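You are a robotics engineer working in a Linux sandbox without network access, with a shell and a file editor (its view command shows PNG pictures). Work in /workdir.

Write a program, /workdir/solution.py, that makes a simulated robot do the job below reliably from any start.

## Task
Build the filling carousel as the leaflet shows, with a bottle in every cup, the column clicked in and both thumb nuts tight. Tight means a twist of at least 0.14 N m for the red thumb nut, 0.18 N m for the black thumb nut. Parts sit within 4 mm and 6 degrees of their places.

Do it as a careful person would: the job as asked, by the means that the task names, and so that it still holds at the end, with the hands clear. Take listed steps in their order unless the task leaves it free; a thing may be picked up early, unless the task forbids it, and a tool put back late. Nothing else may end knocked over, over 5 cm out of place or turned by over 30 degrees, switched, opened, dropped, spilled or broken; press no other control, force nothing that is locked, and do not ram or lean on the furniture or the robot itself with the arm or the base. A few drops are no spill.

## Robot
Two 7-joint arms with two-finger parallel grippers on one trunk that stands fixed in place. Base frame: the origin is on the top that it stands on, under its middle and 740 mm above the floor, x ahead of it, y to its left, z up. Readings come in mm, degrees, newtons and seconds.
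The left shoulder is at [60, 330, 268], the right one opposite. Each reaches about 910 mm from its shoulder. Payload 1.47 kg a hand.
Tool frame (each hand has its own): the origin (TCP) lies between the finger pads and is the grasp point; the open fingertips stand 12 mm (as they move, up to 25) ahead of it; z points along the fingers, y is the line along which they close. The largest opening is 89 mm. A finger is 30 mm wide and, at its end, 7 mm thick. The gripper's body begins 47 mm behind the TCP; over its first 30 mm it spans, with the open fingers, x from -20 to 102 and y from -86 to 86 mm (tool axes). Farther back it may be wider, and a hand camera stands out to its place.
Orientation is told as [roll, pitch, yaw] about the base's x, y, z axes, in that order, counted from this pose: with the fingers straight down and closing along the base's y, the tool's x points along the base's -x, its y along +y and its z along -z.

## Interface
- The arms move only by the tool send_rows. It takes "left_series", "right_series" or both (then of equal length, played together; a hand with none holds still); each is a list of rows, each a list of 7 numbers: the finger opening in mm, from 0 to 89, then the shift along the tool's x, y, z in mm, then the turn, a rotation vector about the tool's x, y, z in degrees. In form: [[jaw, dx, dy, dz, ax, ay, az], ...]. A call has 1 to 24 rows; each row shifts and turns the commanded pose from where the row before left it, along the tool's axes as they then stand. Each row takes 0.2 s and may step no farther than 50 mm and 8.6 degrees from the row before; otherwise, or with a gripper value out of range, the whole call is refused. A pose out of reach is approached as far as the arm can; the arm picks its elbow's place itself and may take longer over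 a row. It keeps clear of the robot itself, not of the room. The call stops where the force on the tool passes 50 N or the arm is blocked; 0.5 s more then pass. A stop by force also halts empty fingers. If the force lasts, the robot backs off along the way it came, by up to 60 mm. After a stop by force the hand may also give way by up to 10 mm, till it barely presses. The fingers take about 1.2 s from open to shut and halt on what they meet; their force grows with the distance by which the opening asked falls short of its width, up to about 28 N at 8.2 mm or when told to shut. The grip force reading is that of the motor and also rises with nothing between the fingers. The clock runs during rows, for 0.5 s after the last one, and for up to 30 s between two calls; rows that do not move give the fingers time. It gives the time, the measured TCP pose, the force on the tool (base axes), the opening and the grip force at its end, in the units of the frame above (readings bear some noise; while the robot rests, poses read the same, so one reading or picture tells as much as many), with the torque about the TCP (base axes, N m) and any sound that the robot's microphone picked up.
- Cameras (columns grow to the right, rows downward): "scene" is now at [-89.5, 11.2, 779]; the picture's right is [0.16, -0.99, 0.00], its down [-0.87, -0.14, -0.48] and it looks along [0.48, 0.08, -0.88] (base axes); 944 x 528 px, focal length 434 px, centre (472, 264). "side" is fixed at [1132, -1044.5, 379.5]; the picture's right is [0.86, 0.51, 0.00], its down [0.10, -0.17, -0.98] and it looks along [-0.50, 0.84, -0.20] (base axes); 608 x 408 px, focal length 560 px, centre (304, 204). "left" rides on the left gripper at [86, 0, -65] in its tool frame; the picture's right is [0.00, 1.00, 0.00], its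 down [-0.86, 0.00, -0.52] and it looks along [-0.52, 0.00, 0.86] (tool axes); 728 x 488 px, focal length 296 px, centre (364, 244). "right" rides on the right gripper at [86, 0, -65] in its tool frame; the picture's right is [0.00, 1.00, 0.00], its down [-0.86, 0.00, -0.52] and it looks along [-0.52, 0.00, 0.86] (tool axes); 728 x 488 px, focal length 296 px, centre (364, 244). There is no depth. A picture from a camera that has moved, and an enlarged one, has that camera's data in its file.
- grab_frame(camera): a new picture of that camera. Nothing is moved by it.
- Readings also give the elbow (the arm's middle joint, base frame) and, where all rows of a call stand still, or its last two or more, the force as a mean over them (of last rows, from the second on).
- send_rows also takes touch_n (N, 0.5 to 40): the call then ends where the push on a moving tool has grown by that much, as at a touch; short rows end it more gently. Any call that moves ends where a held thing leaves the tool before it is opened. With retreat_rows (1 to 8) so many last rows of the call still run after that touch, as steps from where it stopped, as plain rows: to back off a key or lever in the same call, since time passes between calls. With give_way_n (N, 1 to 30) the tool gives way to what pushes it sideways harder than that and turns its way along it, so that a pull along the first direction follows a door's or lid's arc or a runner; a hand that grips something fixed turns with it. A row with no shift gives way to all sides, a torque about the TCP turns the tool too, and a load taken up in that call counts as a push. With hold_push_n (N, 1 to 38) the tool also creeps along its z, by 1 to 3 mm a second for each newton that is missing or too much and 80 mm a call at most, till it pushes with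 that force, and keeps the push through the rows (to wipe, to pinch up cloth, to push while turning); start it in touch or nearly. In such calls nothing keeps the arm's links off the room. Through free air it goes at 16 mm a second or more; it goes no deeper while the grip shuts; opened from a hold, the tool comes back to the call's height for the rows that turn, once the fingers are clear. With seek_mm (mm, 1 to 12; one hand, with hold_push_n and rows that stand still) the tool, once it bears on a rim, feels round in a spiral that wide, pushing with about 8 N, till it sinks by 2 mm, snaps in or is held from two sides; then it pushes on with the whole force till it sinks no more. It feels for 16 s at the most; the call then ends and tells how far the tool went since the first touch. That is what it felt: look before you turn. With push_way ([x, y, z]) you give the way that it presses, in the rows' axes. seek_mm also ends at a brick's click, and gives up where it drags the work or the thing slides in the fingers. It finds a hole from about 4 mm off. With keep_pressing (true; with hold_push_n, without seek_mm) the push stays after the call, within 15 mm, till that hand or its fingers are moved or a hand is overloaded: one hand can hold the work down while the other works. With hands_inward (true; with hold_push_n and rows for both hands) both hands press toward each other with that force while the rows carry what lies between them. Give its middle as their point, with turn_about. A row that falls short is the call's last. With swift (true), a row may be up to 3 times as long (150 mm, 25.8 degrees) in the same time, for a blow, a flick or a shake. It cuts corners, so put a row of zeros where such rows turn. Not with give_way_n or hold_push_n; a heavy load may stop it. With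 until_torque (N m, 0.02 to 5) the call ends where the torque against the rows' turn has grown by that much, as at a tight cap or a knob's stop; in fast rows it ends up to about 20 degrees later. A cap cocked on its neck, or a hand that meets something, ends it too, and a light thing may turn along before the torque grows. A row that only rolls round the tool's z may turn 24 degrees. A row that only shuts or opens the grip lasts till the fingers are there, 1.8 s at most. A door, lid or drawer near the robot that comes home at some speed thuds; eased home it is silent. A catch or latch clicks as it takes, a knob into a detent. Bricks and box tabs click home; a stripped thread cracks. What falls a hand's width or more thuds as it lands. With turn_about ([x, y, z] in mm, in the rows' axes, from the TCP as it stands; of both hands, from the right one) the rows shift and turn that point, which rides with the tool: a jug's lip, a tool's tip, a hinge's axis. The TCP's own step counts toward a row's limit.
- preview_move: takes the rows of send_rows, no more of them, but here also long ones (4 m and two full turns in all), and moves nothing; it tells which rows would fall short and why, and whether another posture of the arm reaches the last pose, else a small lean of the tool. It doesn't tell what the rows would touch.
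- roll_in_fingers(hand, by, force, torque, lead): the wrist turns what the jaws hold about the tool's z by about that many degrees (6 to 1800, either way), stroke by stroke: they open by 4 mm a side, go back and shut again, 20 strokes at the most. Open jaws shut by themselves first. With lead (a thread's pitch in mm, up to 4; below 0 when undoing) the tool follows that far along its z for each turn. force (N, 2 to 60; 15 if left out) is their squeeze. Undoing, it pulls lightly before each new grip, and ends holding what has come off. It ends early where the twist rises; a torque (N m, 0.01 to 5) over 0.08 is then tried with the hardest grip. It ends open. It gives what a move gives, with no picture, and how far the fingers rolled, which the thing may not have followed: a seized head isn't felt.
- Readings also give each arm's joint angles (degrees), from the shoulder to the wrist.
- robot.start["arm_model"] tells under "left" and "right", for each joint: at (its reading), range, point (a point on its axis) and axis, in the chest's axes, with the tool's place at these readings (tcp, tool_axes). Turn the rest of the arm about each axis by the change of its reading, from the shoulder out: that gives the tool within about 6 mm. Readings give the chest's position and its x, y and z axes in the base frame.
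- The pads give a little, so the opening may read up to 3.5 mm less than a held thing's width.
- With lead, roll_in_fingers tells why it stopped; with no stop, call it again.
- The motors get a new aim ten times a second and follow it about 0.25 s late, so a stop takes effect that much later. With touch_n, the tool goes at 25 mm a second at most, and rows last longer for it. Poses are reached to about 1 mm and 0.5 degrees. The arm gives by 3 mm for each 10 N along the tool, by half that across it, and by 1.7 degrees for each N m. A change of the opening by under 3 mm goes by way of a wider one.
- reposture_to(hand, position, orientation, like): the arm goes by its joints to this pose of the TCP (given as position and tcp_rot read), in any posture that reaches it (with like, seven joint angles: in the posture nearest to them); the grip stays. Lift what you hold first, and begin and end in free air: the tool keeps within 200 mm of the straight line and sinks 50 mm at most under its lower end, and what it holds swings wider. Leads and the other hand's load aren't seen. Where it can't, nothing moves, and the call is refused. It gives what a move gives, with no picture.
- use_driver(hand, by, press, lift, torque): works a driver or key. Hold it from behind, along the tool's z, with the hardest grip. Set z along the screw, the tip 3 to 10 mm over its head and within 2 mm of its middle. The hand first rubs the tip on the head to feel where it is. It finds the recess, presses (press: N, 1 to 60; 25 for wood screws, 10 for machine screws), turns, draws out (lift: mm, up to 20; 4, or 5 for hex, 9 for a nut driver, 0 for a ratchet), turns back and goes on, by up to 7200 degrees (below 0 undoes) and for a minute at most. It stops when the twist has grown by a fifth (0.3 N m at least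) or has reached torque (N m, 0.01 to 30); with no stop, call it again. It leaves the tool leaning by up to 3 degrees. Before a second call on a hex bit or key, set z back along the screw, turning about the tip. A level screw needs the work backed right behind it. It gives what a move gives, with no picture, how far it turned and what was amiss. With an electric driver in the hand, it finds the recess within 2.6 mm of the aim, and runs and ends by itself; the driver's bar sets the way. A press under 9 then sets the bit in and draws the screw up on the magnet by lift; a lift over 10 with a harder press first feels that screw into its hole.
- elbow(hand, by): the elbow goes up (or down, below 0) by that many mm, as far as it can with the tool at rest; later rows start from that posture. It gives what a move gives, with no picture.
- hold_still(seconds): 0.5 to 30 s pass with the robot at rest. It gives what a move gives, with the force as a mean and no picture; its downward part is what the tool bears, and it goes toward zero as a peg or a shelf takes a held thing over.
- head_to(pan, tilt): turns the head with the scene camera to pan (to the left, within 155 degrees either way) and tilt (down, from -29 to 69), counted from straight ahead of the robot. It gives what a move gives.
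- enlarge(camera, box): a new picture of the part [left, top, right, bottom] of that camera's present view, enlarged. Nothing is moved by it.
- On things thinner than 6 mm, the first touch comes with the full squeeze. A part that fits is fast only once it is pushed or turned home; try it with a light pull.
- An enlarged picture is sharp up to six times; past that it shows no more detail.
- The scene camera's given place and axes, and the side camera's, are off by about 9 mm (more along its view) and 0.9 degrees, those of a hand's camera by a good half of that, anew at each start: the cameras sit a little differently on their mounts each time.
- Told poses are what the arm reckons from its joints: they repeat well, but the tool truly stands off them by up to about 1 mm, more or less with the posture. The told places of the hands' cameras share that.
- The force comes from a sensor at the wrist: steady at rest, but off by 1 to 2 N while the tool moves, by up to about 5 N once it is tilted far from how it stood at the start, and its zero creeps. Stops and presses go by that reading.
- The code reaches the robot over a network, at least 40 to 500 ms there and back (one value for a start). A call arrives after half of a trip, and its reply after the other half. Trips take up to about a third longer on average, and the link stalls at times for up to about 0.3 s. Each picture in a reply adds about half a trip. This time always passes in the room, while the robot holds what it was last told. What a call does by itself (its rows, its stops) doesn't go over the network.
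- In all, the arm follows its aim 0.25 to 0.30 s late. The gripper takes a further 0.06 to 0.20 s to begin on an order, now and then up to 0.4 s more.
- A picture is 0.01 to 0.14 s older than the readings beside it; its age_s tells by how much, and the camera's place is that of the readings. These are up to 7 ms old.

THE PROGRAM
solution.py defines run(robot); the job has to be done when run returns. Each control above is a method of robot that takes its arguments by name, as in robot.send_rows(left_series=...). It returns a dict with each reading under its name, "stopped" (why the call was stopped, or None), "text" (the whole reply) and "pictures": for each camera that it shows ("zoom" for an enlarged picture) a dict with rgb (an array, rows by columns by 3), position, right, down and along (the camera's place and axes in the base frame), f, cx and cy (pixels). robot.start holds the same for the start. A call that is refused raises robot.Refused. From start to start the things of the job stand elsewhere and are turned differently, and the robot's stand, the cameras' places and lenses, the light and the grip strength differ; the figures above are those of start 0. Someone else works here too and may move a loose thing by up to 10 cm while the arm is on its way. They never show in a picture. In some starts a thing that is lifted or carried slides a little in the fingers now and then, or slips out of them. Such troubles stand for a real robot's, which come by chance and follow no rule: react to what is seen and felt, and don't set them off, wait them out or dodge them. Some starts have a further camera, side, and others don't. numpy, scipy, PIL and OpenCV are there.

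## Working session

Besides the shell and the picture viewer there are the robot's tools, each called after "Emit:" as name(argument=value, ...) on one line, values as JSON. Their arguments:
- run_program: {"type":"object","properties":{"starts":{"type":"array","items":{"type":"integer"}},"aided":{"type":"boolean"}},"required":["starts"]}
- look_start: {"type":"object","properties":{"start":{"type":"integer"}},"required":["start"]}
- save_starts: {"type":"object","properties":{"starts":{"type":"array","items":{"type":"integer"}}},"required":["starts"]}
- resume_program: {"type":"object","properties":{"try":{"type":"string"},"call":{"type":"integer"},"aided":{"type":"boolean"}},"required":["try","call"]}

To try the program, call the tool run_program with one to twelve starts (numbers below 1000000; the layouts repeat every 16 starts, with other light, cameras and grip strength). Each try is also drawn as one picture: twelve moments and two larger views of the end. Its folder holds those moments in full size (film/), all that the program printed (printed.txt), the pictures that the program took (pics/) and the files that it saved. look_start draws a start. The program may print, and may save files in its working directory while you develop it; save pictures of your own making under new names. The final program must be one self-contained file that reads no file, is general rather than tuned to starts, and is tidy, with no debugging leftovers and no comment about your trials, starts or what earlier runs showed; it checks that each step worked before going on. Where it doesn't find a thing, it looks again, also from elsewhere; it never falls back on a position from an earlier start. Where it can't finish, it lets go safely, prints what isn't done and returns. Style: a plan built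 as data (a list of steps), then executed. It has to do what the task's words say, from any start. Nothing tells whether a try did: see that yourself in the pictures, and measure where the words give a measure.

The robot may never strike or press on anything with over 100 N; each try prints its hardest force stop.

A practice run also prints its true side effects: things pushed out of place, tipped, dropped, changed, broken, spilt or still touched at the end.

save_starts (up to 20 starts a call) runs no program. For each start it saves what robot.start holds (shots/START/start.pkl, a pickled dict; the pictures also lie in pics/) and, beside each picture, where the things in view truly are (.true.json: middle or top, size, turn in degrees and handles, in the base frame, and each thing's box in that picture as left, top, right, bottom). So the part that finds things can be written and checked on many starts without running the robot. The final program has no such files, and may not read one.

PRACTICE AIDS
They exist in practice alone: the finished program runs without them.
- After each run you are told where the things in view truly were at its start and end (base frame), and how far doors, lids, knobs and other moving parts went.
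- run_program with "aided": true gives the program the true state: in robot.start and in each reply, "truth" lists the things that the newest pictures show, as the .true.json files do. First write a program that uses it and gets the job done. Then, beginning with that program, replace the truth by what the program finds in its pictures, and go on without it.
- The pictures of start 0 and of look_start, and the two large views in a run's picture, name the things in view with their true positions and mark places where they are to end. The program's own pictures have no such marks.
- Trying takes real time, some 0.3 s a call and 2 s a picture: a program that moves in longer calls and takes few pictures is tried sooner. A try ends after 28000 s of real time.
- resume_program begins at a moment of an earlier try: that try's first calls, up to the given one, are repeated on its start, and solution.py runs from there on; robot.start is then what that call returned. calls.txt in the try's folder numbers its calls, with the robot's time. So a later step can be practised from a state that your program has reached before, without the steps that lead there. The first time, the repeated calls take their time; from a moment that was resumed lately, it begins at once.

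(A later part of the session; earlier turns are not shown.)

```bash
cd /workdir; wc -l src/*.py dev/*.py; cat src/a_geometry.py src/b_arm.py
```

```text
   278 src/a_geometry.py
   157 src/b_arm.py
   142 src/c_kit.py
   283 src/d_vision.py
    95 src/e_scene.py
   264 src/f_hand.py
   301 src/g_find.py
   201 src/h_grasp.py
   428 src/i_work.py
    39 src/j_plan.py
    39 dev/ba.py
    18 dev/dbg1.py
     9 dev/dry.py
    13 dev/e1.py
    19 dev/e2.py
     5 dev/ed.py
    32 dev/g1.py
    10 dev/k1.py
    20 dev/k2.py
    88 dev/lib.py
    16 dev/m1.py
     6 dev/m2.py
    10 dev/m3.py
    32 dev/m4.py
     6 dev/m5.py
    86 dev/meas.py
    59 dev/mini.py
    20 dev/mock.py
    17 dev/mont.py
     4 dev/stub.py
    27 dev/t_fine.py
    84 dev/t_log.py
    24 dev/t_null.py
    14 dev/t_prev.py
    27 dev/t_show.py
    29 dev/t_survey.py
    27 dev/t_x.py
    16 dev/topview.py
    10 dev/v1.py
     9 dev/v2.py
    24 dev/v3.py
    21 dev/v4.py
  3009 total
import copy
import itertools
from collections.abc import Callable
from contextlib import suppress
from dataclasses import dataclass
from functools import cached_property, lru_cache

import cv2
import numpy as np
from scipy.spatial.distance import cdist
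from scipy.spatial.transform import Rotation

X, Y, Z = np.eye(3)


# ---------------------------------------------------------------- poses (4 x 4, mm and degrees)

def pose(at=(0, 0, 0), axes=None):
    T = np.eye(4)
    T[:3, 3] = at
    if axes is not None:
        T[:3, :3] = axes
    return T


def shift(x=0.0, y=0.0, z=0.0):
    return pose((x, y, z))


def raised(T, by):
    return shift(z=by) @ T


def backed(T, by):
    return T @ shift(z=-by)


def turn(axis, degrees):
    return pose(axes=cv2.Rodrigues(np.radians(degrees) * np.asarray(axis, float))[0])


def inverse(T):
    return pose(-T[:3, :3].T @ T[:3, 3], T[:3, :3].T)


def apply(T, points):
    return np.asarray(points, float) @ T[:3, :3].T + T[:3, 3]


def unit(v):
    return v / np.maximum(np.linalg.norm(v, axis=-1, keepdims=True), 1e-9)


def rotation_vector(axes):
    return Rotation.from_matrix(axes).as_rotvec(degrees=True)


def nudge(T, step):
    """T moved by a shift and a rotation vector, both along its own axes."""
    return T @ pose(step[:3], turn(step[3:6], 1)[:3, :3])


def difference(A, B):
    """The step with which nudge takes A to B."""
    D = inverse(A) @ B
    return np.r_[D[:3, 3], rotation_vector(D[:3, :3])]


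def gap(A, B):
    return float(np.linalg.norm(A[:3, 3] - B[:3, 3]))


def angle(u, v):
    return float(np.degrees(np.arccos(np.clip(unit(u) @ unit(v), -1, 1))))


def heading(T):
    return float(np.degrees(np.arctan2(T[1, 0], T[0, 0])))


def wrap(degrees, period=360.0):
    return (degrees + period / 2) % period - period / 2


def least_turn(u, v):
    """The least turn that takes the direction u to v."""
    return turn(unit(np.cross(u, v)), angle(u, v))


def between(A, B, share):
    return nudge(A, difference(A, B) * share)


def chain(start, goals, step, swing):
    """Poses along straight lines through the goals, at most step mm and swing degrees apart."""
    poses = []
    for A, B in zip([start, *goals], goals):
        whole = difference(A, B)
        n = max(1, int(np.ceil(max(np.linalg.norm(whole[:3]) / step, np.linalg.norm(whole[3:]) / swing))))
        poses += [nudge(A, whole * k / n) for k in range(1, n + 1)]
    return poses


# ---------------------------------------------------------------- shapes

AXIS = -500.0
CELL, MARGIN = 0.2, 12.0


class Solid:
    """A profile of (radius, height) corners, anticlockwise, swept round a point or a rectangle."""

    def __init__(self, profile, frame=None, half=(0, 0), cut=False):
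        self.profile = np.array(profile, float)
        self.frame = np.eye(4) if frame is None else frame
        self.back = inverse(self.frame)
        self.half = np.array(half, float)
        self.cut = cut
        reach = self.half + self.profile[:, 0].max()
        self.box = np.array([[*-reach, self.profile[:, 1].min()], [*reach, self.profile[:, 1].max()]])
        real = self.profile[self.profile[:, 0] > AXIS]
        self.low, self.high = real.min(0) - MARGIN, real.max(0) + MARGIN
        inside = np.zeros(np.ceil((self.high - self.low) / CELL).astype(int)[::-1] + 1, np.uint8)
        filled = self.profile + np.outer(np.sign(self.profile[:, 1] - self.profile[:, 1].mean()), (0, 2 * cut))
        cv2.fillPoly(inside, [np.round((filled - self.low) / CELL * 8).astype(np.int32)], 1, shift=3)
        self.table = CELL * (cv2.distanceTransform(1 - inside, cv2.DIST_L2, 5)
                             - np.maximum(cv2.distanceTransform(inside, cv2.DIST_L2, 5) - 1, 0))

    def corners(self):
        return apply(self.frame, list(itertools.product(*self.box.T)))

    def span(self, points, ways):
        """How far along each ray it enters and leaves the solid's box."""
        local = ways @ self.frame[:3, :3]
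        ends = (self.box[:, None] - apply(self.back, points)) / np.where(np.abs(local) < 1e-9, 1e-9, local)
        return ends.min(0).max(1), ends.max(0).min(1)

    def distance(self, points):
        p = apply(self.back, points)
        a, b = np.abs(p[:, 0]) - self.half[0], np.abs(p[:, 1]) - self.half[1]
        r = np.hypot(np.maximum(a, 0), np.maximum(b, 0)) + np.minimum(np.maximum(a, b), 0)
        z = np.clip(p[:, 2], self.low[1], self.high[1])
        i = ((np.clip(r, self.low[0], self.high[0]) - self.low[0]) / CELL + 0.5).astype(int)
        near = self.table[((z - self.low[1]) / CELL + 0.5).astype(int), i]
        beyond = np.hypot(np.maximum(r - self.high[0], 0), p[:, 2] - z)
        return np.where(beyond > 0, MARGIN + np.hypot(near - MARGIN, beyond), near)

    def contour(self, r, z, step):
        """Points and tangents of the line that one corner of the profile sweeps."""
        half, r = self.half + min(r, 0), max(r, 0)
        points, tangents = [], []
        for k in range(4):
            out = turn(Z, 90 * k)[:3, 0]
            along = np.cross(Z, out)
            depth, length = half[k % 2], half[1 - k % 2]
            n = int(np.ceil(2 * length / step))
            s = ((np.arange(n) + 0.5) / max(n, 1) * 2 - 1) * length
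            points.append(out * (depth + r) + s[:, None] * along)
            tangents.append(np.tile(along, (n, 1)))
            n = int(round(r * np.pi / 2 / step))
            a = (np.arange(n)[:, None] + 0.5) / max(n, 1) * np.pi / 2
            points.append(out * depth + along * length + r * (np.cos(a) * out + np.sin(a) * along))
            tangents.append(np.cos(a) * along - np.sin(a) * out)
        return apply(self.frame, np.vstack(points) + z * Z), np.vstack(tangents) @ self.frame[:3, :3].T

    def creases(self, step):
        sides = unit(np.roll(self.profile, -1, 0) - self.profile)
        sharp = (np.sum(sides * np.roll(sides, 1, 0), 1) < 0.85) & (self.profile[:, 0] > AXIS)
        return [self.contour(r, z, step) for r, z in self.profile[sharp]]

    def skin(self, step):
        rings = []
        for a, b in zip(self.profile, np.roll(self.profile, -1, 0)):
            if min(a[0], b[0]) > AXIS:
                rings += list(np.linspace(a, b, int(np.hypot(*(b - a)) / step) + 2))
        return np.vstack([self.contour(r, z, step)[0] for r, z in np.unique(np.round(rings, 1), axis=0)])

    def outlines(self, eye, step):
        """Points and tangents of the lines where the swept walls turn away from the eye."""
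        eye = apply(self.back, eye)
        quarters = [(1, 1), (1, -1), (-1, 1), (-1, -1)] if self.half.any() else [(0, 0)]
        lines = []
        for a, b in zip(self.profile, np.roll(self.profile, -1, 0)):
            length = np.hypot(*(b - a))
            if min(a[0], b[0]) < 0 or b[1] - a[1] < 1 or length < step:
                continue
            outward, upward = (b[1] - a[1]) / length, (a[0] - b[0]) / length
            n = int(length / step)
            r, z = (a + (b - a) * ((np.arange(n) + 0.5) / n)[:, None]).T
            for quarter in quarters:
                centre = self.half * quarter
                away = eye[:2] - centre
                cosine = (outward * a[0] + upward * (a[1] - eye[2])) / (outward * np.hypot(*away) + 1e-9)
                for side in (-1, 1) if abs(cosine) < 1 else ():
                    t = np.arctan2(away[1], away[0]) + side * np.arccos(cosine)
                    out = np.array([np.cos(t), np.sin(t)])
                    if (out * quarter >= 0).all():
                        tangent = self.frame[:3, :3] @ np.r_[-upward * out, outward]
                        lines.append((apply(self.frame, np.c_[centre + r[:, None] * out, z]), np.tile(tangent, (n, 1))))
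        return lines


def rod(outline, **how):
    """A solid without a bore, from its outline of (radius, height) corners going up."""
    return Solid([(AXIS, outline[0][1]), *outline, (AXIS, outline[-1][1])], **how)


def block(size, at, round_by=0.0, **how):
    """A box of this size; at is the frame of the middle of its bottom."""
    half = np.array(size[:2]) / 2 - round_by
    return rod([(round_by, 0), (round_by, size[2])], frame=at, half=half, **how)


class Shape:
    """Solids less cuts, and printed rings (x, y, radius, height), with z up as the part is built in."""

    def __init__(self, *solids, marks=(), step=1.5):
        self.solids, self.marks, self.step = solids, marks, step
        corners = np.vstack([s.corners() for s in solids if not s.cut])
        self.low, self.high = corners.min(0), corners.max(0)
        self.middle = (self.low + self.high) / 2
        self.radius = float(np.linalg.norm(self.high - self.low) / 2)
        lines = [line for s in solids for line in s.creases(step)]
        lines += [rod([(r, 0), (r, 1)], frame=shift(x, y)).contour(r, z, min(step, 1.5)) for x, y, r, z in marks]
        self.lines = self.on_skin(lines)
        skin = np.vstack([s.skin(4 * step) for s in solids if not s.cut])
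        self.skin = skin[np.unique(np.round(skin / (2 * step)), axis=0, return_index=True)[1]]

    def distance(self, points):
        d = np.min([s.distance(points) for s in self.solids if not s.cut], axis=0)
        for s in self.solids:
            if s.cut:
                d = np.maximum(d, -s.distance(points))
        return d

    def stray(self, A, B):
        """How far the shape's skin moves at most between two poses."""
        return float(np.linalg.norm(apply(B - A, self.skin), axis=1).max())

    def on_skin(self, lines):
        if not lines:
            return np.zeros((0, 3)), np.zeros((0, 3))
        points, tangents = (np.vstack(part) for part in zip(*lines))
        keep = np.abs(self.distance(points)) < 0.45
        return points[keep], tangents[keep]

    def hides(self, points, eye, skin=-0.35):
        """Which points lie behind the shape for this eye."""
        way, length = unit(eye - points), np.linalg.norm(eye - points, axis=1)
        hidden = np.zeros(len(points), bool)
        for solid in self.solids:
            if solid.cut:
                continue
            enter, leave = solid.span(points, way)
            enter, leave = np.maximum(enter, 0.6), np.minimum(leave, length)
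            rays = np.flatnonzero((leave > enter) & ~hidden)
            if len(rays):
                n = int(np.clip((leave - enter)[rays].max(), 3, 48))
                t = enter[rays, None] + (leave - enter)[rays, None] * np.linspace(0, 1, n) ** 1.3
                probes = (points[rays, None] + t[..., None] * way[rays, None]).reshape(-1, 3)
                inside = np.flatnonzero(solid.distance(probes) < skin)
                for cut in (s for s in self.solids if s.cut):
                    inside = inside[cut.distance(probes[inside]) > -skin]
                hidden[rays[inside // n]] = True
        return hidden

    def edges(self, eye):
        """The points and tangents of the edges that this eye sees."""
        away = eye - self.middle
        return self.edges_from(tuple(np.round(unit(away) * 30)), round(np.log(np.linalg.norm(away)) * 12))

    @lru_cache(maxsize=3000)
    def edges_from(self, direction, remoteness):
        eye = self.middle + unit(np.array(direction)) * np.exp(remoteness / 12)
        outlines = [line for s in self.solids if not s.cut for line in s.outlines(eye, self.step)]
        points, tangents = (np.vstack(part) for part in zip(self.lines, self.on_skin(outlines)))
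        keep = ~self.hides(points, eye)
        return points[keep], tangents[keep]


# ---------------------------------------------------------------- the arms' joints and bodies

DOWN = np.diag([-1.0, 1.0, -1.0])
CROSS = np.array([np.cross(np.eye(3), axis) for axis in np.eye(3)])


def tool_pose(position, rot):
    return pose(position, Rotation.from_euler("xyz", rot, degrees=True).as_matrix() @ DOWN)


def tool_rot(T):
    return Rotation.from_matrix(T[:3, :3] @ DOWN).as_euler("xyz", degrees=True)


class Joints:
    """Forward and inverse kinematics of one arm, from the model that the robot tells."""

    def __init__(self, start, side):
        model = start["arm_model"][side]
        chest = pose(start["chest position"], np.array(start["chest axes"]).T)
        self.zero = np.array(model["at"], float)
        self.low, self.high = np.array(model["range"], float).T
        self.points = apply(chest, model["point"])
        self.axes = unit(np.array(model["axis"], float) @ chest[:3, :3].T)
        self.tool = tool_pose(start[side + "_position"], start[side + "_tcp_rot"])
        self.cross = self.cross_of(self.axes)

    def forward(self, q):
        """The tool's pose, and a point on each joint's axis with that axis."""
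        t = np.radians(q - self.zero)[:, None, None]
        steps = np.tile(np.eye(4), (7, 1, 1))
        steps[:, :3, :3] += np.sin(t) * self.cross + (1 - np.cos(t)) * self.cross @ self.cross
        steps[:, :3, 3] = self.points - np.einsum("nij,nj->ni", steps[:, :3, :3], self.points)
        for k in range(1, 7):
            steps[k] = steps[k - 1] @ steps[k]
        points = np.einsum("nij,nj->ni", steps[:, :3, :3], self.points) + steps[:, :3, 3]
        return steps[6] @ self.tool, points, np.einsum("nij,nj->ni", steps[:, :3, :3], self.axes)

    def rates(self, T, points, axes):
        return np.vstack([np.einsum("nij,nj->in", self.cross_of(axes), (T[:3, 3] - points) / 300), axes.T])

    def solve(self, goal, q, rounds=30):
        """The joint angles that reach the goal with the least motion from q, or None."""
        q = np.array(q, float)
        for _ in range(rounds):
            T, points, axes = self.forward(q)
            twist = cv2.Rodrigues(goal[:3, :3] @ T[:3, :3].T)[0].ravel()
            error = np.r_[(goal[:3, 3] - T[:3, 3]) / 300, twist]
            if np.abs(error).max() < 1e-3:
                return q
            J = self.rates(T, points, axes)
            step = np.degrees(J.T @ np.linalg.solve(J @ J.T + 1e-3 * np.eye(6), error))
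            q += step * min(1, 30 / max(np.abs(step).max(), 1e-9))
        return None

    @staticmethod
    def cross_of(axes):
        return np.einsum("nk,kij->nij", axes, CROSS)

    def slack(self, q):
        """How far the nearest joint is from its end; the elbow is also kept off the straight."""
        return float(min((q - self.low).min(), (self.high - q).min(), q[3] - 22))

    def trace(self, q, poses):
        """The postures that the arm takes when it follows these poses from q, or None if it cannot."""
        postures = []
        for T in poses:
            last, q = q, self.solve(T, q, rounds=8)
            if q is None or np.abs(q - last).max() > 35 or self.slack(q) < min(7, self.slack(last) - 0.1):
                return None
            postures.append(q)
        return postures

    def postures(self, goal):
        """Postures that reach the goal, with the elbow swung step by step to either side."""
        toward = goal[:3, 3] - 220 * goal[:3, 2] - self.points[1]
        seed = np.array([self.axes[0][2] * np.degrees(np.arctan2(toward[1], toward[0])), 0, 0, 115, 0, 70, 0])
        seed[6] = self.roll_to(goal, seed)
        middle = self.solve(goal, seed)
        if middle is None:
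            return []
        found = [middle]
        for sense in (-1, 1):
            q, way = middle, sense * np.array([-1, 0, 1, 0, 0, 0, 0])
            for _ in range(8):
                idle = np.linalg.svd(self.rates(*self.forward(q)))[2][-1]
                way = idle * np.sign(idle @ way)
                q = self.solve(goal, q + 20 * way, rounds=6)
                if q is None:
                    break
                found.append(q)
        return [q for q in (wrap(q) * (1, 1, 1, 0, 1, 1, 1) + q * (0, 0, 0, 1, 0, 0, 0) for q in found) if self.slack(q) > 7]

    def roll_to(self, goal, q):
        T, _, axes = self.forward(q)
        return float(np.degrees(np.arctan2(np.cross(T[:3, 0], goal[:3, 0]) @ axes[6], T[:3, 0] @ goal[:3, 0])))


def fingertip(opening):
    """How far the fingertips stand ahead of the TCP; the fingers swing on 55 mm links."""
    return np.sqrt(55.0 ** 2 - (opening / 2 - 8.94) ** 2) - 30.04


def balls(a, b, radius, spacing=None):
    """Rows of (x, y, z, radius) along a line."""
    a, b = np.array([*a, radius], float), np.array([*b, radius], float)
    n = int(np.linalg.norm(b - a) / (spacing or radius * 0.7)) + 1
    return a + (b - a) * (np.arange(n + 1) / n)[:, None]


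def finger_balls(opening):
    """Both fingers with their links, in the tool's frame."""
    y, tip = opening / 2, fingertip(opening)
    rows = [balls((-13.5, y + out, tip - back), (13.5, y + out, tip - back), 1.5, 4)
            for out, back in [(1.5, 1.5), (5.5, 1.5), (1.5, 6), (5.5, 6), (12.5, 10), (12.5, 15)]]
    rows += [balls((-8, y + 7, tip - back), (8, y + 7, tip - back), 7) for back in (14, 21, 28, 35)]
    rows += [balls((x, y + 12, tip - 42), (x, y + 27, tip - 60), 12) for x in (-5, 5)]
    rows += [balls((x, y + 27, tip - 62), (x, 45, -92), 14) for x in (-5, 5)]
    rows += [balls((x, y + 11, tip - 46), (x, 20, -76), 9) for x in (-8, 8)]
    one = np.vstack(rows)
    return np.vstack([one, one * (1, -1, 1, 1)])


BODY_BALLS = np.vstack([balls((0, -22, -78), (0, 22, -78), 22), balls((0, -18, -108), (0, 18, -108), 40),
                        balls((0, 0, -125), (0, 0, -160), 44), balls((35, 0, -125), (88, 0, -88), 13),
                        balls((90, -6, -72), (90, 6, -72), 21), balls((-46, -6, -108), (-46, 6, -108), 30)])


@lru_cache(maxsize=None)
def hand_balls(opening):
    return np.vstack([finger_balls(opening), BODY_BALLS])


def placed(T, rows):
    return np.c_[apply(T, rows[:, :3]), rows[:, 3]]


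def link_balls(points, axes):
    """The arm as four groups of balls: the post from its foot up, the upper arm, the forearm and the wrist."""
    shoulder, top, elbow, wrist, flange = points[[1, 2, 3, 4, 6]]
    up, along = unit(top - shoulder), axes[4] * np.sign(axes[4] @ (wrist - elbow))
    bend = wrist - along * ((wrist - elbow) @ along)
    above = flange + axes[6] * ((wrist - flange) @ axes[6])
    lobe = shoulder - 68 * np.sign(shoulder[1]) * axes[1]
    post = [(*shoulder[:2], -10, 64), balls((*shoulder[:2], 32), shoulder, 54)]
    upper = [balls(shoulder, lobe, 52), balls(lobe, lobe + 110 * up, 46), balls(shoulder + 125 * up, top - 30 * up, 54),
             balls(elbow - 38 * axes[3], elbow + 38 * axes[3], 56)]
    fore = [balls(bend + 50 * along, wrist - 60 * along, 52)]
    end = [balls(wrist - 25 * axes[5], wrist + 25 * axes[5], 50), balls(above, flange, 48)]
    return [np.vstack(group) for group in (post, upper, fore, end)]


def apart(a, b):
    """The least room between two sets of balls."""
    return float((cdist(a[:, :3], b[:, :3]) - a[:, 3:] - b[:, 3]).min())
```

```bash
cd /workdir; cat src/c_kit.py
```

```text
# ---------------------------------------------------------------- the kit

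@dataclass(frozen=True)
class Grip:
    """A stretch of a part's z axis, from low to high, that the jaws can take across this width, from so many sides
    (0 for any) counted from the phase. A grip over the corners may give, as the part turns in the jaws."""
    low: float
    high: float
    width: float
    sides: int = 0
    x: float = 0.0
    phase: float = 0.0
    give: float = 0.0


@dataclass(eq=False)
class Kind:
    """symmetry: how often the part looks the same in one turn about z, 0 for a round one.
    tilts: the turns about y, or (x, y), with which it can lie, the usual one first.
    props: the heights of the rails and posts on which it may lie."""
    name: str
    shape: Shape
    grips: tuple = ()
    colour: str = None
    symmetry: int = 0
    tilts: tuple = (0,)
    props: tuple = ()
    two_ended: bool = False
    count: int = 1

    def rests(self):
        """The poses in which the part can lie on a floor at height 0, with its middle over the origin."""
        for tilt in self.tilts:
            T = turn(X, tilt[0]) @ turn(Y, tilt[1]) if isinstance(tilt, tuple) else turn(Y, tilt)
            yield shift(*-apply(T, self.shape.middle)[:2], -apply(T, self.shape.skin)[:, 2].min()) @ T

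    @cached_property
    def ups(self):
        """The directions in the part's frame that can point up when it rests."""
        spins = [turn(Z, yaw) for yaw in np.arange(0, 360, 360 / (self.symmetry or 180))]
        ups = np.array([(rest @ spin)[2, :3] for rest in self.rests() for spin in spins])
        return np.vstack([ups, -Z]) if self.two_ended else ups

    @cached_property
    def attitudes(self):
        """Poses with the middle at the origin that cover all the ways in which the part can be turned."""
        tilts = np.degrees(np.arccos(np.linspace(1, 0 if self.two_ended else -1, 150 if self.two_ended else 300)))
        spins = np.arange(0, 360 / (self.symmetry or 360), 15)
        return np.array([turn(Z, 137.5 * k) @ turn(Y, tilt) @ turn(Z, spin) @ shift(*-self.shape.middle)
                         for k, tilt in enumerate(tilts) for spin in spins])

    def turns(self):
        """The turns that leave the part as it is."""
        spins = [turn(Z, yaw) for yaw in np.arange(0, 360, 360 / (self.symmetry or 24))]
        over = shift(z=2 * self.shape.middle[2]) @ turn(X, 180)
        return spins + [over @ T for T in spins if self.two_ended]


def square_tube(outside, inside, low, high, round_by=2.0):
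    half = outside / 2 - round_by
    return Solid([(inside / 2 - half, low), (round_by, low), (round_by, high), (inside / 2 - half, high)], half=(half, half))


STUD, SOCKET, PIN_HOLE = shift(-32), shift(83), shift(-32, -73)
PLATE_TOP = 14.0
PITCH = 1.5
CUPS = [turn(Z, 60 * k) @ shift(52, 0, 4.5) for k in range(6)]
ARM_HOLE = shift(-63)

BASE = Kind("base", Shape(
    block((240, 176, 11), shift(z=3), 8),
    rod([(4.85, 13), (4.85, 51), (3.85, 51), (3.85, 57.8), (2.65, 59)], frame=STUD),
    Solid([(-5.5, 13), (3, 13), (3, 44), (-5.5, 44)], SOCKET, (14, 14)),
    marks=[(-32, -73, 5, PLATE_TOP), (-32, -73, 8.6, PLATE_TOP)], step=2.5), symmetry=1)

RING = Kind("thrust ring", Shape(Solid([(6.3, 0), (20, 0), (20, 5), (6.3, 5), (5.3, 4), (5.3, 1)])),
            (Grip(0, 5, 40),), "yellow", props=(13,), two_ended=True)

TURNTABLE = Kind("turntable", Shape(
    Solid([(5.4, 0), (78, 0), (78, 5), (15, 5), (15, 30), (5.4, 30)]),
    *[Solid([(19, -0.5), (21, -0.5), (21, 18.5), (19, 18.5)], cup) for cup in CUPS],
    *[block((20, 10.6, 5), turn(Z, 60 * k + 30) @ shift(77.5), cut=True) for k in range(6)], step=2.5),
    (Grip(12, 30, 30),), "blue", symmetry=6, props=(12,))

NUT_SHAPE = Shape(Solid([(4.5, 0), (13.4, 0), (13.4, 16), (AXIS, 16), (AXIS, 10), (4.5, 10)]))
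RED_NUT = Kind("red thumb nut", NUT_SHAPE, (Grip(0, 16, 27.3),), "red", tilts=(0, 180, 90))
BLACK_NUT = Kind("black thumb nut", NUT_SHAPE, (Grip(0, 16, 27.3),), "black", tilts=(0, 180, 90))

PIN = Kind("index pin", Shape(rod([(3.3, 0), (4.5, 1.5), (4.5, 22.5), (8, 22.5), (8, 42.3), (6.3, 44)])),
           (Grip(23, 43, 16),), "yellow", tilts=(0, 90, 180))

BOTTLE = Kind("bottle", Shape(
    Solid([(AXIS, 0), (15, 0), (17, 2), (17, 52), (15.5, 57), (10, 62), (9.6, 63.5), (11, 63.5), (11, 65.5),
           (9.6, 65.5), (9.6, 80), (7.6, 80), (7.6, 62), (AXIS, 62)]),
    marks=[(0, 0, 17.1, z) for z in (27.2, 28.8, 38.7, 40.3)]),
    (Grip(66, 80, 19.2), Grip(5, 52, 34)), "glass", tilts=(0, 90), count=6)

COLUMN = Kind("column", Shape(
    rod([(-0.9, 0), (0.6, 2.2), (0.6, 28.6), (3.6, 28.6), (3.6, 34.2), (0.6, 34.2), (0.6, 132.3), (-0.9, 134.3)], half=(7.4, 7.4)),
    rod([(3.75, 133), (3.75, 144), (2.75, 145)])),
    (Grip(40, 133, 16, 4),), "metal", symmetry=4, tilts=(90, 0), props=(11,))

TUBE = Kind("spacer tube", Shape(square_tube(24, 17.2, 0, 70)),
            (Grip(0, 70, 24, 4), *[Grip(0, 70, width, 4, phase=phase, give=width - 24)
                                   for width, phase in ((28.5, 15), (28.5, 75), (31.3, 30), (31.3, 60), (32.3, 45))]),
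            "green", symmetry=4, tilts=(0, 90), two_ended=True)

ARM = Kind("funnel arm", Shape(block((92.7, 30, 12), shift(-31.35), 4), square_tube(25.6, 17, 11, 30),
                               rod([(9.7, 0), (9.7, 12)], frame=ARM_HOLE, cut=True), block((17, 17, 12), shift(), cut=True)),
           (Grip(13, 30, 25.6, 4), Grip(0, 12, 30, 2, -31)), "orange", symmetry=1,
           tilts=(0, (90, 0), (-90, 0), (180, -15)), props=(8, 12))

FUNNEL = Kind("funnel", Shape(Solid([(3, 0), (4.4, 0), (4.8, 11), (9.15, 14), (9.15, 25), (13, 25), (13, 27), (25.65, 48),
                                     (25.65, 58), (24, 58), (24, 49), (7, 24), (3, 14)])),
              (Grip(48, 58, 51.3),), "cream", tilts=(0, 72, 180), props=(6,))

STRAINER = Kind("strainer", Shape(Solid([(AXIS, 0), (21.6, 0), (22.8, 1.5), (22.8, 6), (26, 6), (26, 18), (23.8, 18),
                                         (23.8, 8), (20.8, 8), (20.8, 2), (AXIS, 2)])),
                (Grip(6, 18, 52),), "purple", tilts=(0, 180))

LID = Kind("lid", Shape(rod([(21.6, 0), (22.8, 1.5), (22.8, 6), (26, 6), (26, 9), (7, 9), (7, 25)])),
           (Grip(10, 25, 14),), "teal", tilts=(0, 180, 140))

LEAFLET = Kind("leaflet", Shape(block((190, 420, 2), shift(-95)), block((3, 420, 297), shift(-1, 0, 2) @ turn(Y, -30)), step=6),
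               symmetry=1)


def tray(bore, *fittings):
    """A tray with blocks (length, width, top, x, y) on its floor; the first has a bore of this radius."""
    pan = Solid([(AXIS, 0), (8, 0), (8, 11.6), (5.4, 11.6), (5.4, 4), (AXIS, 4)], half=(152, 112))
    blocks = [block((a, b, top - 3), shift(x, y, 3)) for a, b, top, x, y in fittings]
    hole = rod([(bore, 6), (bore, fittings[0][2])], frame=shift(*fittings[0][3:]), cut=True)
    return Kind("tray", Shape(pan, *blocks, hole, step=4), symmetry=1)


TRAYS = (tray(10, (32, 32, 32, 30, -80), (45, 8, 12, 115, -42), (45, 8, 12, 115, 25)),
         tray(5, (30, 30, 20, 90, 88), (140, 8, 12, 75, 5), (140, 8, 12, 75, -65), (34, 8, 14, -125, 35), (34, 8, 14, -125, -52),
              (20, 20, 13, -55, -80)))

PARTS = (TURNTABLE, ARM, TUBE, STRAINER, LID, RED_NUT, RING, PIN, FUNNEL, COLUMN, BLACK_NUT, BOTTLE)
```

```bash
cd /workdir; cat src/d_vision.py src/e_scene.py
```

```text
# ---------------------------------------------------------------- pictures

class Camera:
    """What has been learnt about one camera: how it sits off its told place, and its colour for grey."""

    def __init__(self, name):
        self.name = name
        self.mount = np.zeros(6)
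        self.white = np.ones(3)


class View:
    """One picture with its camera's place; blockers are the robot's balls at that moment."""

    def __init__(self, picture, camera, blockers=None):
        self.camera, self.rgb, self.f = camera, picture["rgb"], picture["f"]
        self.centre = np.array([picture["cx"], picture["cy"]]) - 0.5
        self.size = np.array(self.rgb.shape[1::-1])
        left, _, right = np.linalg.svd(np.array([picture["right"], picture["down"], picture["along"]]).T)
        self.told = pose(picture["position"], left @ right)
        self.blockers = np.zeros((0, 4)) if blockers is None else blockers
        self.update()

    @cached_property
    def halved(self):
        view = copy.copy(self)
        view.__dict__ = {name: vars(self)[name] for name in ("camera", "told", "blockers")}
        view.rgb = cv2.resize(self.rgb[:self.size[1] // 2 * 2, :self.size[0] // 2 * 2], None, fx=0.5, fy=0.5, interpolation=cv2.INTER_AREA)
        view.f, view.centre, view.size = self.f / 2, (self.centre - 0.5) / 2, self.size // 2
        view.update()
        return view

    def at_most(self, scale, point):
        """This view, shrunk till it has no more than so many pixels to the millimetre at the point."""
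        return self.halved.at_most(scale, point) if self.scale(point) > scale and self.size[1] > 100 else self

    def update(self):
        if "halved" in vars(self):
            self.halved.update()
        self.frame = nudge(self.told, self.camera.mount)
        self.back, self.eye = inverse(self.frame), self.frame[:3, 3]
        self.depths = np.full(self.size[::-1] // 4 + 1, 1e4, np.float32)
        local = placed(self.back, self.blockers)
        local = local[local[:, 2] > local[:, 3] + 8]
        for x, y, z, radius in local[np.argsort(-local[:, 2])]:
            spot = np.array([x, y]) / z * self.f + self.centre
            reach = radius * self.f * np.sqrt(np.hypot(np.hypot(x, y), z) / z) / np.sqrt(z * z - radius * radius) + 2
            if (np.abs(spot - self.size / 2) < self.size / 2 + reach).all():
                cv2.circle(self.depths, tuple(int(v) for v in spot), int(reach), float(z), -1, shift=2)

    def project(self, points):
        local = apply(self.back, points)
        return local[..., :2] / np.maximum(local[..., 2:], 1) * self.f + self.centre

    def scale(self, point):
        """Pixels to the millimetre at this point."""
        return self.f / np.maximum(apply(self.back, point)[..., 2], 20)

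    def shows(self, points, margin=4):
        """Which points lie in the picture and not behind the robot."""
        pixels, depth = self.project(points), apply(self.back, points)[..., 2]
        inside = (pixels > margin).all(-1) & (pixels < self.size - 1 - margin).all(-1) & (depth > 20)
        return inside & (depth < lookup(self.depths, pixels / 4))

    @cached_property
    def slopes(self):
        image = cv2.GaussianBlur(np.sqrt(self.rgb.astype(np.float32) + 4) * 16, (0, 0), 0.8)
        return [cv2.Scharr(image, cv2.CV_32F, *order) / 32 for order in ((1, 0), (0, 1))]

    @cached_property
    def grain(self):
        """The slope at which an edge counts half."""
        return max(2.5 * float(np.median(np.sqrt(sum(s[::4, ::4] ** 2 for s in self.slopes).sum(2)))), 2.0)

    @cached_property
    def field(self):
        """At each pixel, how clear its edge is (length) and twice the direction of its slope (angle)."""
        doubled = ((self.slopes[0] + 1j * self.slopes[1]) ** 2).sum(2)
        return (doubled / (np.abs(doubled) + self.grain ** 2)).astype(np.complex64)

    @cached_property
    def busy(self):
        return cv2.GaussianBlur(np.abs(self.field), (0, 0), 3)

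    def tints(self, pixels):
        """Hue, saturation and brightness at these pixels."""
        rgb = lookup(self.smooth, pixels).reshape(1, -1, 3) / self.camera.white
        return cv2.cvtColor(rgb.astype(np.float32), cv2.COLOR_RGB2HSV)[0].T

    @cached_property
    def smooth(self):
        return cv2.blur(self.rgb, (3, 3))

    def edges_across(self, pixels, normals, reach):
        """For each pixel, the offsets along its normal of the clearest edges within reach, and how clear they are."""
        stride = max(0.5, reach / 24)
        offsets = np.arange(-reach - stride, reach + 1.5 * stride, stride)
        probes = (pixels[:, None] + normals[:, None] * offsets[:, None]).astype(np.float32)
        along = np.c_[-normals[:, 1], normals[:, 0]][:, None].astype(np.float32)
        dx, dy = (sum(cv2.remap(s, probes + k * along, None, cv2.INTER_LINEAR) for k in (-1.5, 0, 1.5)) / 3 for s in self.slopes)
        nx, ny = normals.T[:, :, None, None].astype(np.float32)
        across, lengthwise = ((dx * nx + dy * ny) ** 2).sum(2), ((dx * ny - dy * nx) ** 2).sum(2)
        slope = np.sqrt(across)
        peak = (slope[:, 1:-1] >= slope[:, 2:]) & (slope[:, 1:-1] > slope[:, :-2])
        clear = np.maximum(across - 2 * lengthwise, 0) / (across + self.grain ** 2) * (0.6 + 0.4 * slope / (slope + 5 * self.grain))
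        clear = clear[:, 1:-1] * peak
        best = np.argsort(-clear, axis=1)[:, :5]
        before, top, after = (np.take_along_axis(slope, best + k, 1) for k in range(3))
        fine = np.clip((before - after) / np.minimum(before - 2 * top + after, -1e-6), -1, 1) * stride / 2
        return offsets[best + 1] + fine, np.take_along_axis(clear, best, 1)


def lookup(image, pixels):
    columns = np.clip(pixels[..., 0] + 0.5, 0, image.shape[1] - 1).astype(np.intp)
    rows = np.clip(pixels[..., 1] + 0.5, 0, image.shape[0] - 1).astype(np.intp)
    return image[rows, columns]


def seen_edges(view, shape, T, hidden=None):
    """The shape's edge points that the view shows (in the shape's frame), with their pixels and normals."""
    points, tangents = shape.edges(apply(inverse(T), view.eye))
    placed_points = apply(T, points)
    keep = view.shows(placed_points)
    if hidden and keep.any():
        keep[keep] = ~hidden(placed_points[keep], view.eye)
    pixels = view.project(placed_points[keep])
    along = unit(view.project(apply(T, points[keep] + 0.1 * tangents[keep])) - pixels)
    return points[keep], pixels, np.c_[-along[:, 1], along[:, 0]], len(points)


def evenness(normals):
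    """Weights that let edges of a rare direction count for more than those of a common one."""
    alike = np.abs(normals @ normals[::max(1, len(normals) // 60)].T) ** 8
    weights = 1 / np.sqrt(alike.mean(1) + 0.03)
    return weights / weights.sum()


def slide_rates(view, points, normals):
    """How far each point's pixel goes along its normal for each mm that the point moves, in the camera's axes."""
    local = apply(view.back, points)
    rates = np.c_[normals, -(normals * local[:, :2]).sum(1) / local[:, 2]]
    return rates * view.f / local[:, 2:], local


# ---------------------------------------------------------------- fitting a shape to pictures

def fit(views, shape, start, spread, hidden=None, reaches=(5.0, 2.0, 0.8), axes=None, mount=False):
    """The pose near start at which the shape's edges lie best on those in the views.

    spread: how far the pose may plausibly be off, as three shifts and three turns, along the axes of the
    frame axes (the base's, at the shape's middle, unless given). With mount, the camera's seat is fitted too.
    """
    axes = pose(apply(start, shape.middle)) if axes is None else axes
    stiffness = np.r_[1 / np.maximum(spread, 1e-3) ** 2, [1 / 4 ** 2, 1 / 4 ** 2, 1 / 9 ** 2, 3, 3, 3] * mount]
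    camera, inside = views[0].camera, inverse(axes) @ start
    state = np.r_[np.zeros(6), camera.mount if mount else []]
    for reach in reaches:
        moved = nudge(axes, state)
        T, blocks = moved @ inside, []
        for view in views:
            view = view.at_most(max(14 / reach, 1.5), apply(T, shape.middle))
            points, pixels, normals, _ = seen_edges(view, shape, T, hidden)
            if len(points) < 8:
                continue
            scale = float(view.scale(apply(T, shape.middle)))
            offsets, clear = view.edges_across(pixels, normals, max(2.0, reach * scale))
            rates, local = slide_rates(view, apply(T, points), normals)
            pull = rates @ (view.back @ moved)[:3, :3]
            columns = [pull, np.radians(np.cross(apply(inside, points), pull))]
            columns += [-rates, -np.radians(np.cross(local, rates))] * mount
            sharp = np.full(len(points), np.hypot(0.5, 0.2 * scale))
            blocks.append((np.hstack(columns), offsets, clear, sharp, np.full(len(points), reach * scale / 2)))
        if not blocks:
            break
        rates, offsets, clear, sharp, wide = (np.concatenate(part) for part in zip(*blocks))
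        step = np.zeros(len(state))
        for share in (1, 1, 0.8, 0.65, 0.5, 0.4, 0.4):
            window = np.maximum(wide * share, sharp)
            votes = clear * np.exp(-0.5 * ((offsets - (rates @ step)[:, None]) / window[:, None]) ** 2)
            total = votes.sum(1)
            weights = total / (total + 0.15) / (8 * window * sharp)
            wanted = (votes * offsets).sum(1) / (total + 1e-9)
            step = np.linalg.solve(rates.T @ (rates * weights[:, None]) + np.diag(stiffness),
                                   rates.T @ (weights * wanted) - stiffness * state)
        state = state + step
        if mount:
            camera.mount = state[6:]
            for view in views:
                view.update()
    return nudge(axes, state) @ inside


@lru_cache(maxsize=None)
def template(shape, azimuth, elevation):
    """A thinned set of the edges that are seen from far off in this direction, with their weights."""
    way = apply(turn(Z, azimuth) @ turn(Y, -elevation), X)
    points, tangents = shape.edges(shape.middle + max(400, 2 * shape.radius) * way)
    every = max(1, len(points) // int(50 + shape.radius))
    points, tangents = points[::every], tangents[::every]
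    return points, tangents, evenness(unit(np.cross(tangents, way)))


def sweep(view, shape, T, spots):
    """How well the shape's edges agree with the view when it is shifted from T by each of these nearby spots."""
    centre = spots.mean(0)
    way = unit(apply(inverse(T), view.eye - centre) - shape.middle)
    points, tangents, weights = template(shape, 15 * round(np.degrees(np.arctan2(way[1], way[0])) / 15),
                                         10 * round(np.degrees(np.arcsin(way[2])) / 10))
    ends = [view.project(apply(T, points + k * tangents) + centre) for k in (0, 1)]
    along = unit(ends[1] - ends[0]) @ (1, 1j)
    local = (apply(view.back @ T, points).astype(np.float32).T[:, None]
             + (spots @ view.back[:3, :3].T).astype(np.float32).T[:, :, None])
    near = np.float32(view.f) / np.maximum(local[2], 1)
    pixels = np.stack([local[0] * near + np.float32(view.centre[0]), local[1] * near + np.float32(view.centre[1])], -1)
    found = cv2.remap(view.field.view(np.float32).reshape(*view.field.shape, 2), pixels, None, cv2.INTER_LINEAR)
    return (found.view(np.complex64)[..., 0] @ (-np.conj(along) ** 2 * weights).astype(np.complex64)).real


def choose_views(views, weights, most):
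    """The weights (views by places) with all set to zero but the best few for each place, one from each standpoint."""
    weights = weights + 1e-6 * np.arange(len(views))[:, None] * (weights > 0)
    eyes = np.array([view.eye for view in views])
    weights = weights * (weights >= np.array([weights[same].max(0) for same in cdist(eyes, eyes) < 5]))
    return weights * (weights >= np.sort(weights, axis=0)[-min(most, len(views))])


def best_views(views, points, most=6):
    """The views that show these points best."""
    weights = np.array([[view.shows(points).mean() ** 2 * np.sqrt(view.scale(points.mean(0)))] for view in views])
    return [view for view, weight in zip(views, choose_views(views, weights, most)[:, 0]) if weight > 0.02]


def tally(views, shape, stances, spots, hidden=None, scale=1.3):
    """For each stance and each spot, how well the shape's edges agree with the views when it is shifted there."""
    tiles = np.unique(spots[:, :2] // 120, axis=0, return_inverse=True)[1].ravel()
    middles = spots + np.mean([apply(T, shape.middle) for T in stances], axis=0)
    ends = middles[:, None] + min(0.6 * shape.radius, 30) * np.array([0 * X, X, -X, Y, -Y, Z])
    weights = np.array([view.shows(ends).mean(1) ** 3 * np.sqrt(np.minimum(view.scale(middles), 1.5)) for view in views])
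    for view, weight in zip(views, weights if hidden else ()):
        weight[weight > 0] *= ~hidden(middles[weight > 0], view.eye)
    weights = choose_views(views, weights * (weights > 0.1), 4)
    scores = np.zeros((len(stances), len(spots)), np.float32)
    for view, weight in zip(views, weights):
        for tile in np.unique(tiles[weight > 0]):
            some = np.flatnonzero((tiles == tile) & (weight > 0))
            coarse = view.at_most(scale, middles[some].mean(0))
            for k, T in enumerate(stances):
                scores[k, some] += weight[some] * sweep(coarse, shape, T, spots[some])
    return scores / (weights.sum(0) + 0.3)


def search(views, shape, stances, spots, most, hidden=None):
    """The best poses of the shape in different places, as (score, pose), over all stances shifted by all spots."""
    scores = tally(views, shape, stances, spots, hidden)
    top, found = scores.max(0), []
    while len(found) < most and top.max() > 0:
        best = top.argmax()
        found.append((float(top[best]), shift(*spots[best]) @ stances[scores[:, best].argmax()]))
        top[np.linalg.norm(spots - spots[best], axis=1) < 12] = 0
    return found


def grid(low, high, step):
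    xs, ys = np.meshgrid(*(np.arange(a, b + step / 2, step) for a, b in zip(low, high)))
    return np.c_[xs.ravel(), ys.ravel(), np.zeros(xs.size)]


def agreement(views, shape, T, hidden=None):
    """How well the shape's edges are borne out at T (about 0 by chance, 1 at best), and in how many whole views."""
    total = weight = seen = 0.0
    for view in views:
        view = view.at_most(3.0, apply(T, shape.middle))
        points, pixels, normals, whole = seen_edges(view, shape, T, hidden)
        if len(points) >= max(8, 0.15 * whole):
            scale = float(view.scale(apply(T, shape.middle)))
            slack = max(0.5, 0.3 * scale)
            doubled = (normals @ (1, 1j)) ** 2
            found = np.max([(lookup(view.field, pixels + k * slack * normals) * doubled.conj()).real for k in (-1, 0, 1)], axis=0)
            share = len(points) / whole * min(scale, 1.5)
            total, weight, seen = total + share * (found @ evenness(normals)), weight + share, seen + len(points) / whole
    return total / (weight + 0.1), seen


# ---------------------------------------------------------------- what stands where

WALL_X = -176.0
HEAD_POST = balls((-50, 0, 0), (-115, 0, 800), 60)


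class Trouble(Exception):
    """A step did not work out as planned."""


class Lost(Trouble):
    """A part is not where it was thought to be."""

    def __init__(self, words, thing):
        super().__init__(words)
        self.thing = thing


@dataclass(eq=False)
class Thing:
    kind: Kind
    pose: np.ndarray
    built: bool = False

    @property
    def middle(self):
        return apply(self.pose, self.kind.shape.middle)


class Scene:
    def __init__(self):
        self.things = []

    def all(self, kind):
        return [thing for thing in self.things if thing.kind is kind]

    def one(self, kind):
        return next(iter(self.all(kind)), None)

    def loose(self, *kinds):
        return [thing for thing in self.things if thing.kind in (kinds or PARTS) and not thing.built]

    def move_base(self, T):
        """Sets the base at this pose, with all that is built on it."""
        moved = T @ inverse(self.one(BASE).pose)
        for thing in self.things:
            if thing.built:
                thing.pose = moved @ thing.pose

    def room(self, rows, skip=(), table=True):
        """The room between each ball and the nearest thing, the table or the wall; 40 mm at most."""
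        points, radii = rows[:, :3], rows[:, 3]
        room = np.minimum(points[:, 0] - WALL_X - radii, 40)
        if table:
            room = np.minimum(room, points[:, 2] - radii)
        low, high = points.min(0) - radii.max() - 40, points.max(0) + radii.max() + 40
        for thing in self.things:
            shape, middle = thing.kind.shape, thing.middle
            if thing in skip or (middle + shape.radius < low).any() or (middle - shape.radius > high).any():
                continue
            local = apply(inverse(thing.pose), points)
            near = np.maximum(local - shape.high, shape.low - local).max(1) - radii < room
            if near.any():
                room[near] = np.minimum(room[near], shape.distance(local[near]) - radii[near])
        return room

    def point_room(self, points, skip=(), table=True):
        return self.room(np.c_[points, np.zeros(len(points))], skip, table)

    def floor(self, spots):
        """The spots raised to the top of the tray, the base plate or the built-in turntable that lies there."""
        spots = spots * (1, 1, 0)
        for thing in self.things:
            height = {BASE: PLATE_TOP, TRAYS[0]: 4, TRAYS[1]: 4, TURNTABLE: 24 * thing.built}.get(thing.kind)
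            if height:
                on = thing.kind.shape.distance(apply(inverse(thing.pose), spots * (1, 1, 0) + (height - 1.5) * Z)) < 0
                spots[on, 2] = np.maximum(spots[on, 2], height)
        return spots

    def hider(self, *skip):
        return lambda points, eye: self.hides(points, eye, skip)

    def hides(self, points, eye, skip=()):
        """Which points lie behind some thing for this eye."""
        hidden = np.zeros(len(points), bool)
        way = unit(points - eye)
        for thing in self.things:
            if thing not in skip and len(points):
                shape, toward = thing.kind.shape, thing.middle - eye
                if toward @ toward - (way @ toward).max() ** 2 < shape.radius ** 2:
                    back = inverse(thing.pose)
                    hidden |= shape.hides(apply(back, points), apply(back, eye), skin=-0.5)
        return hidden
```

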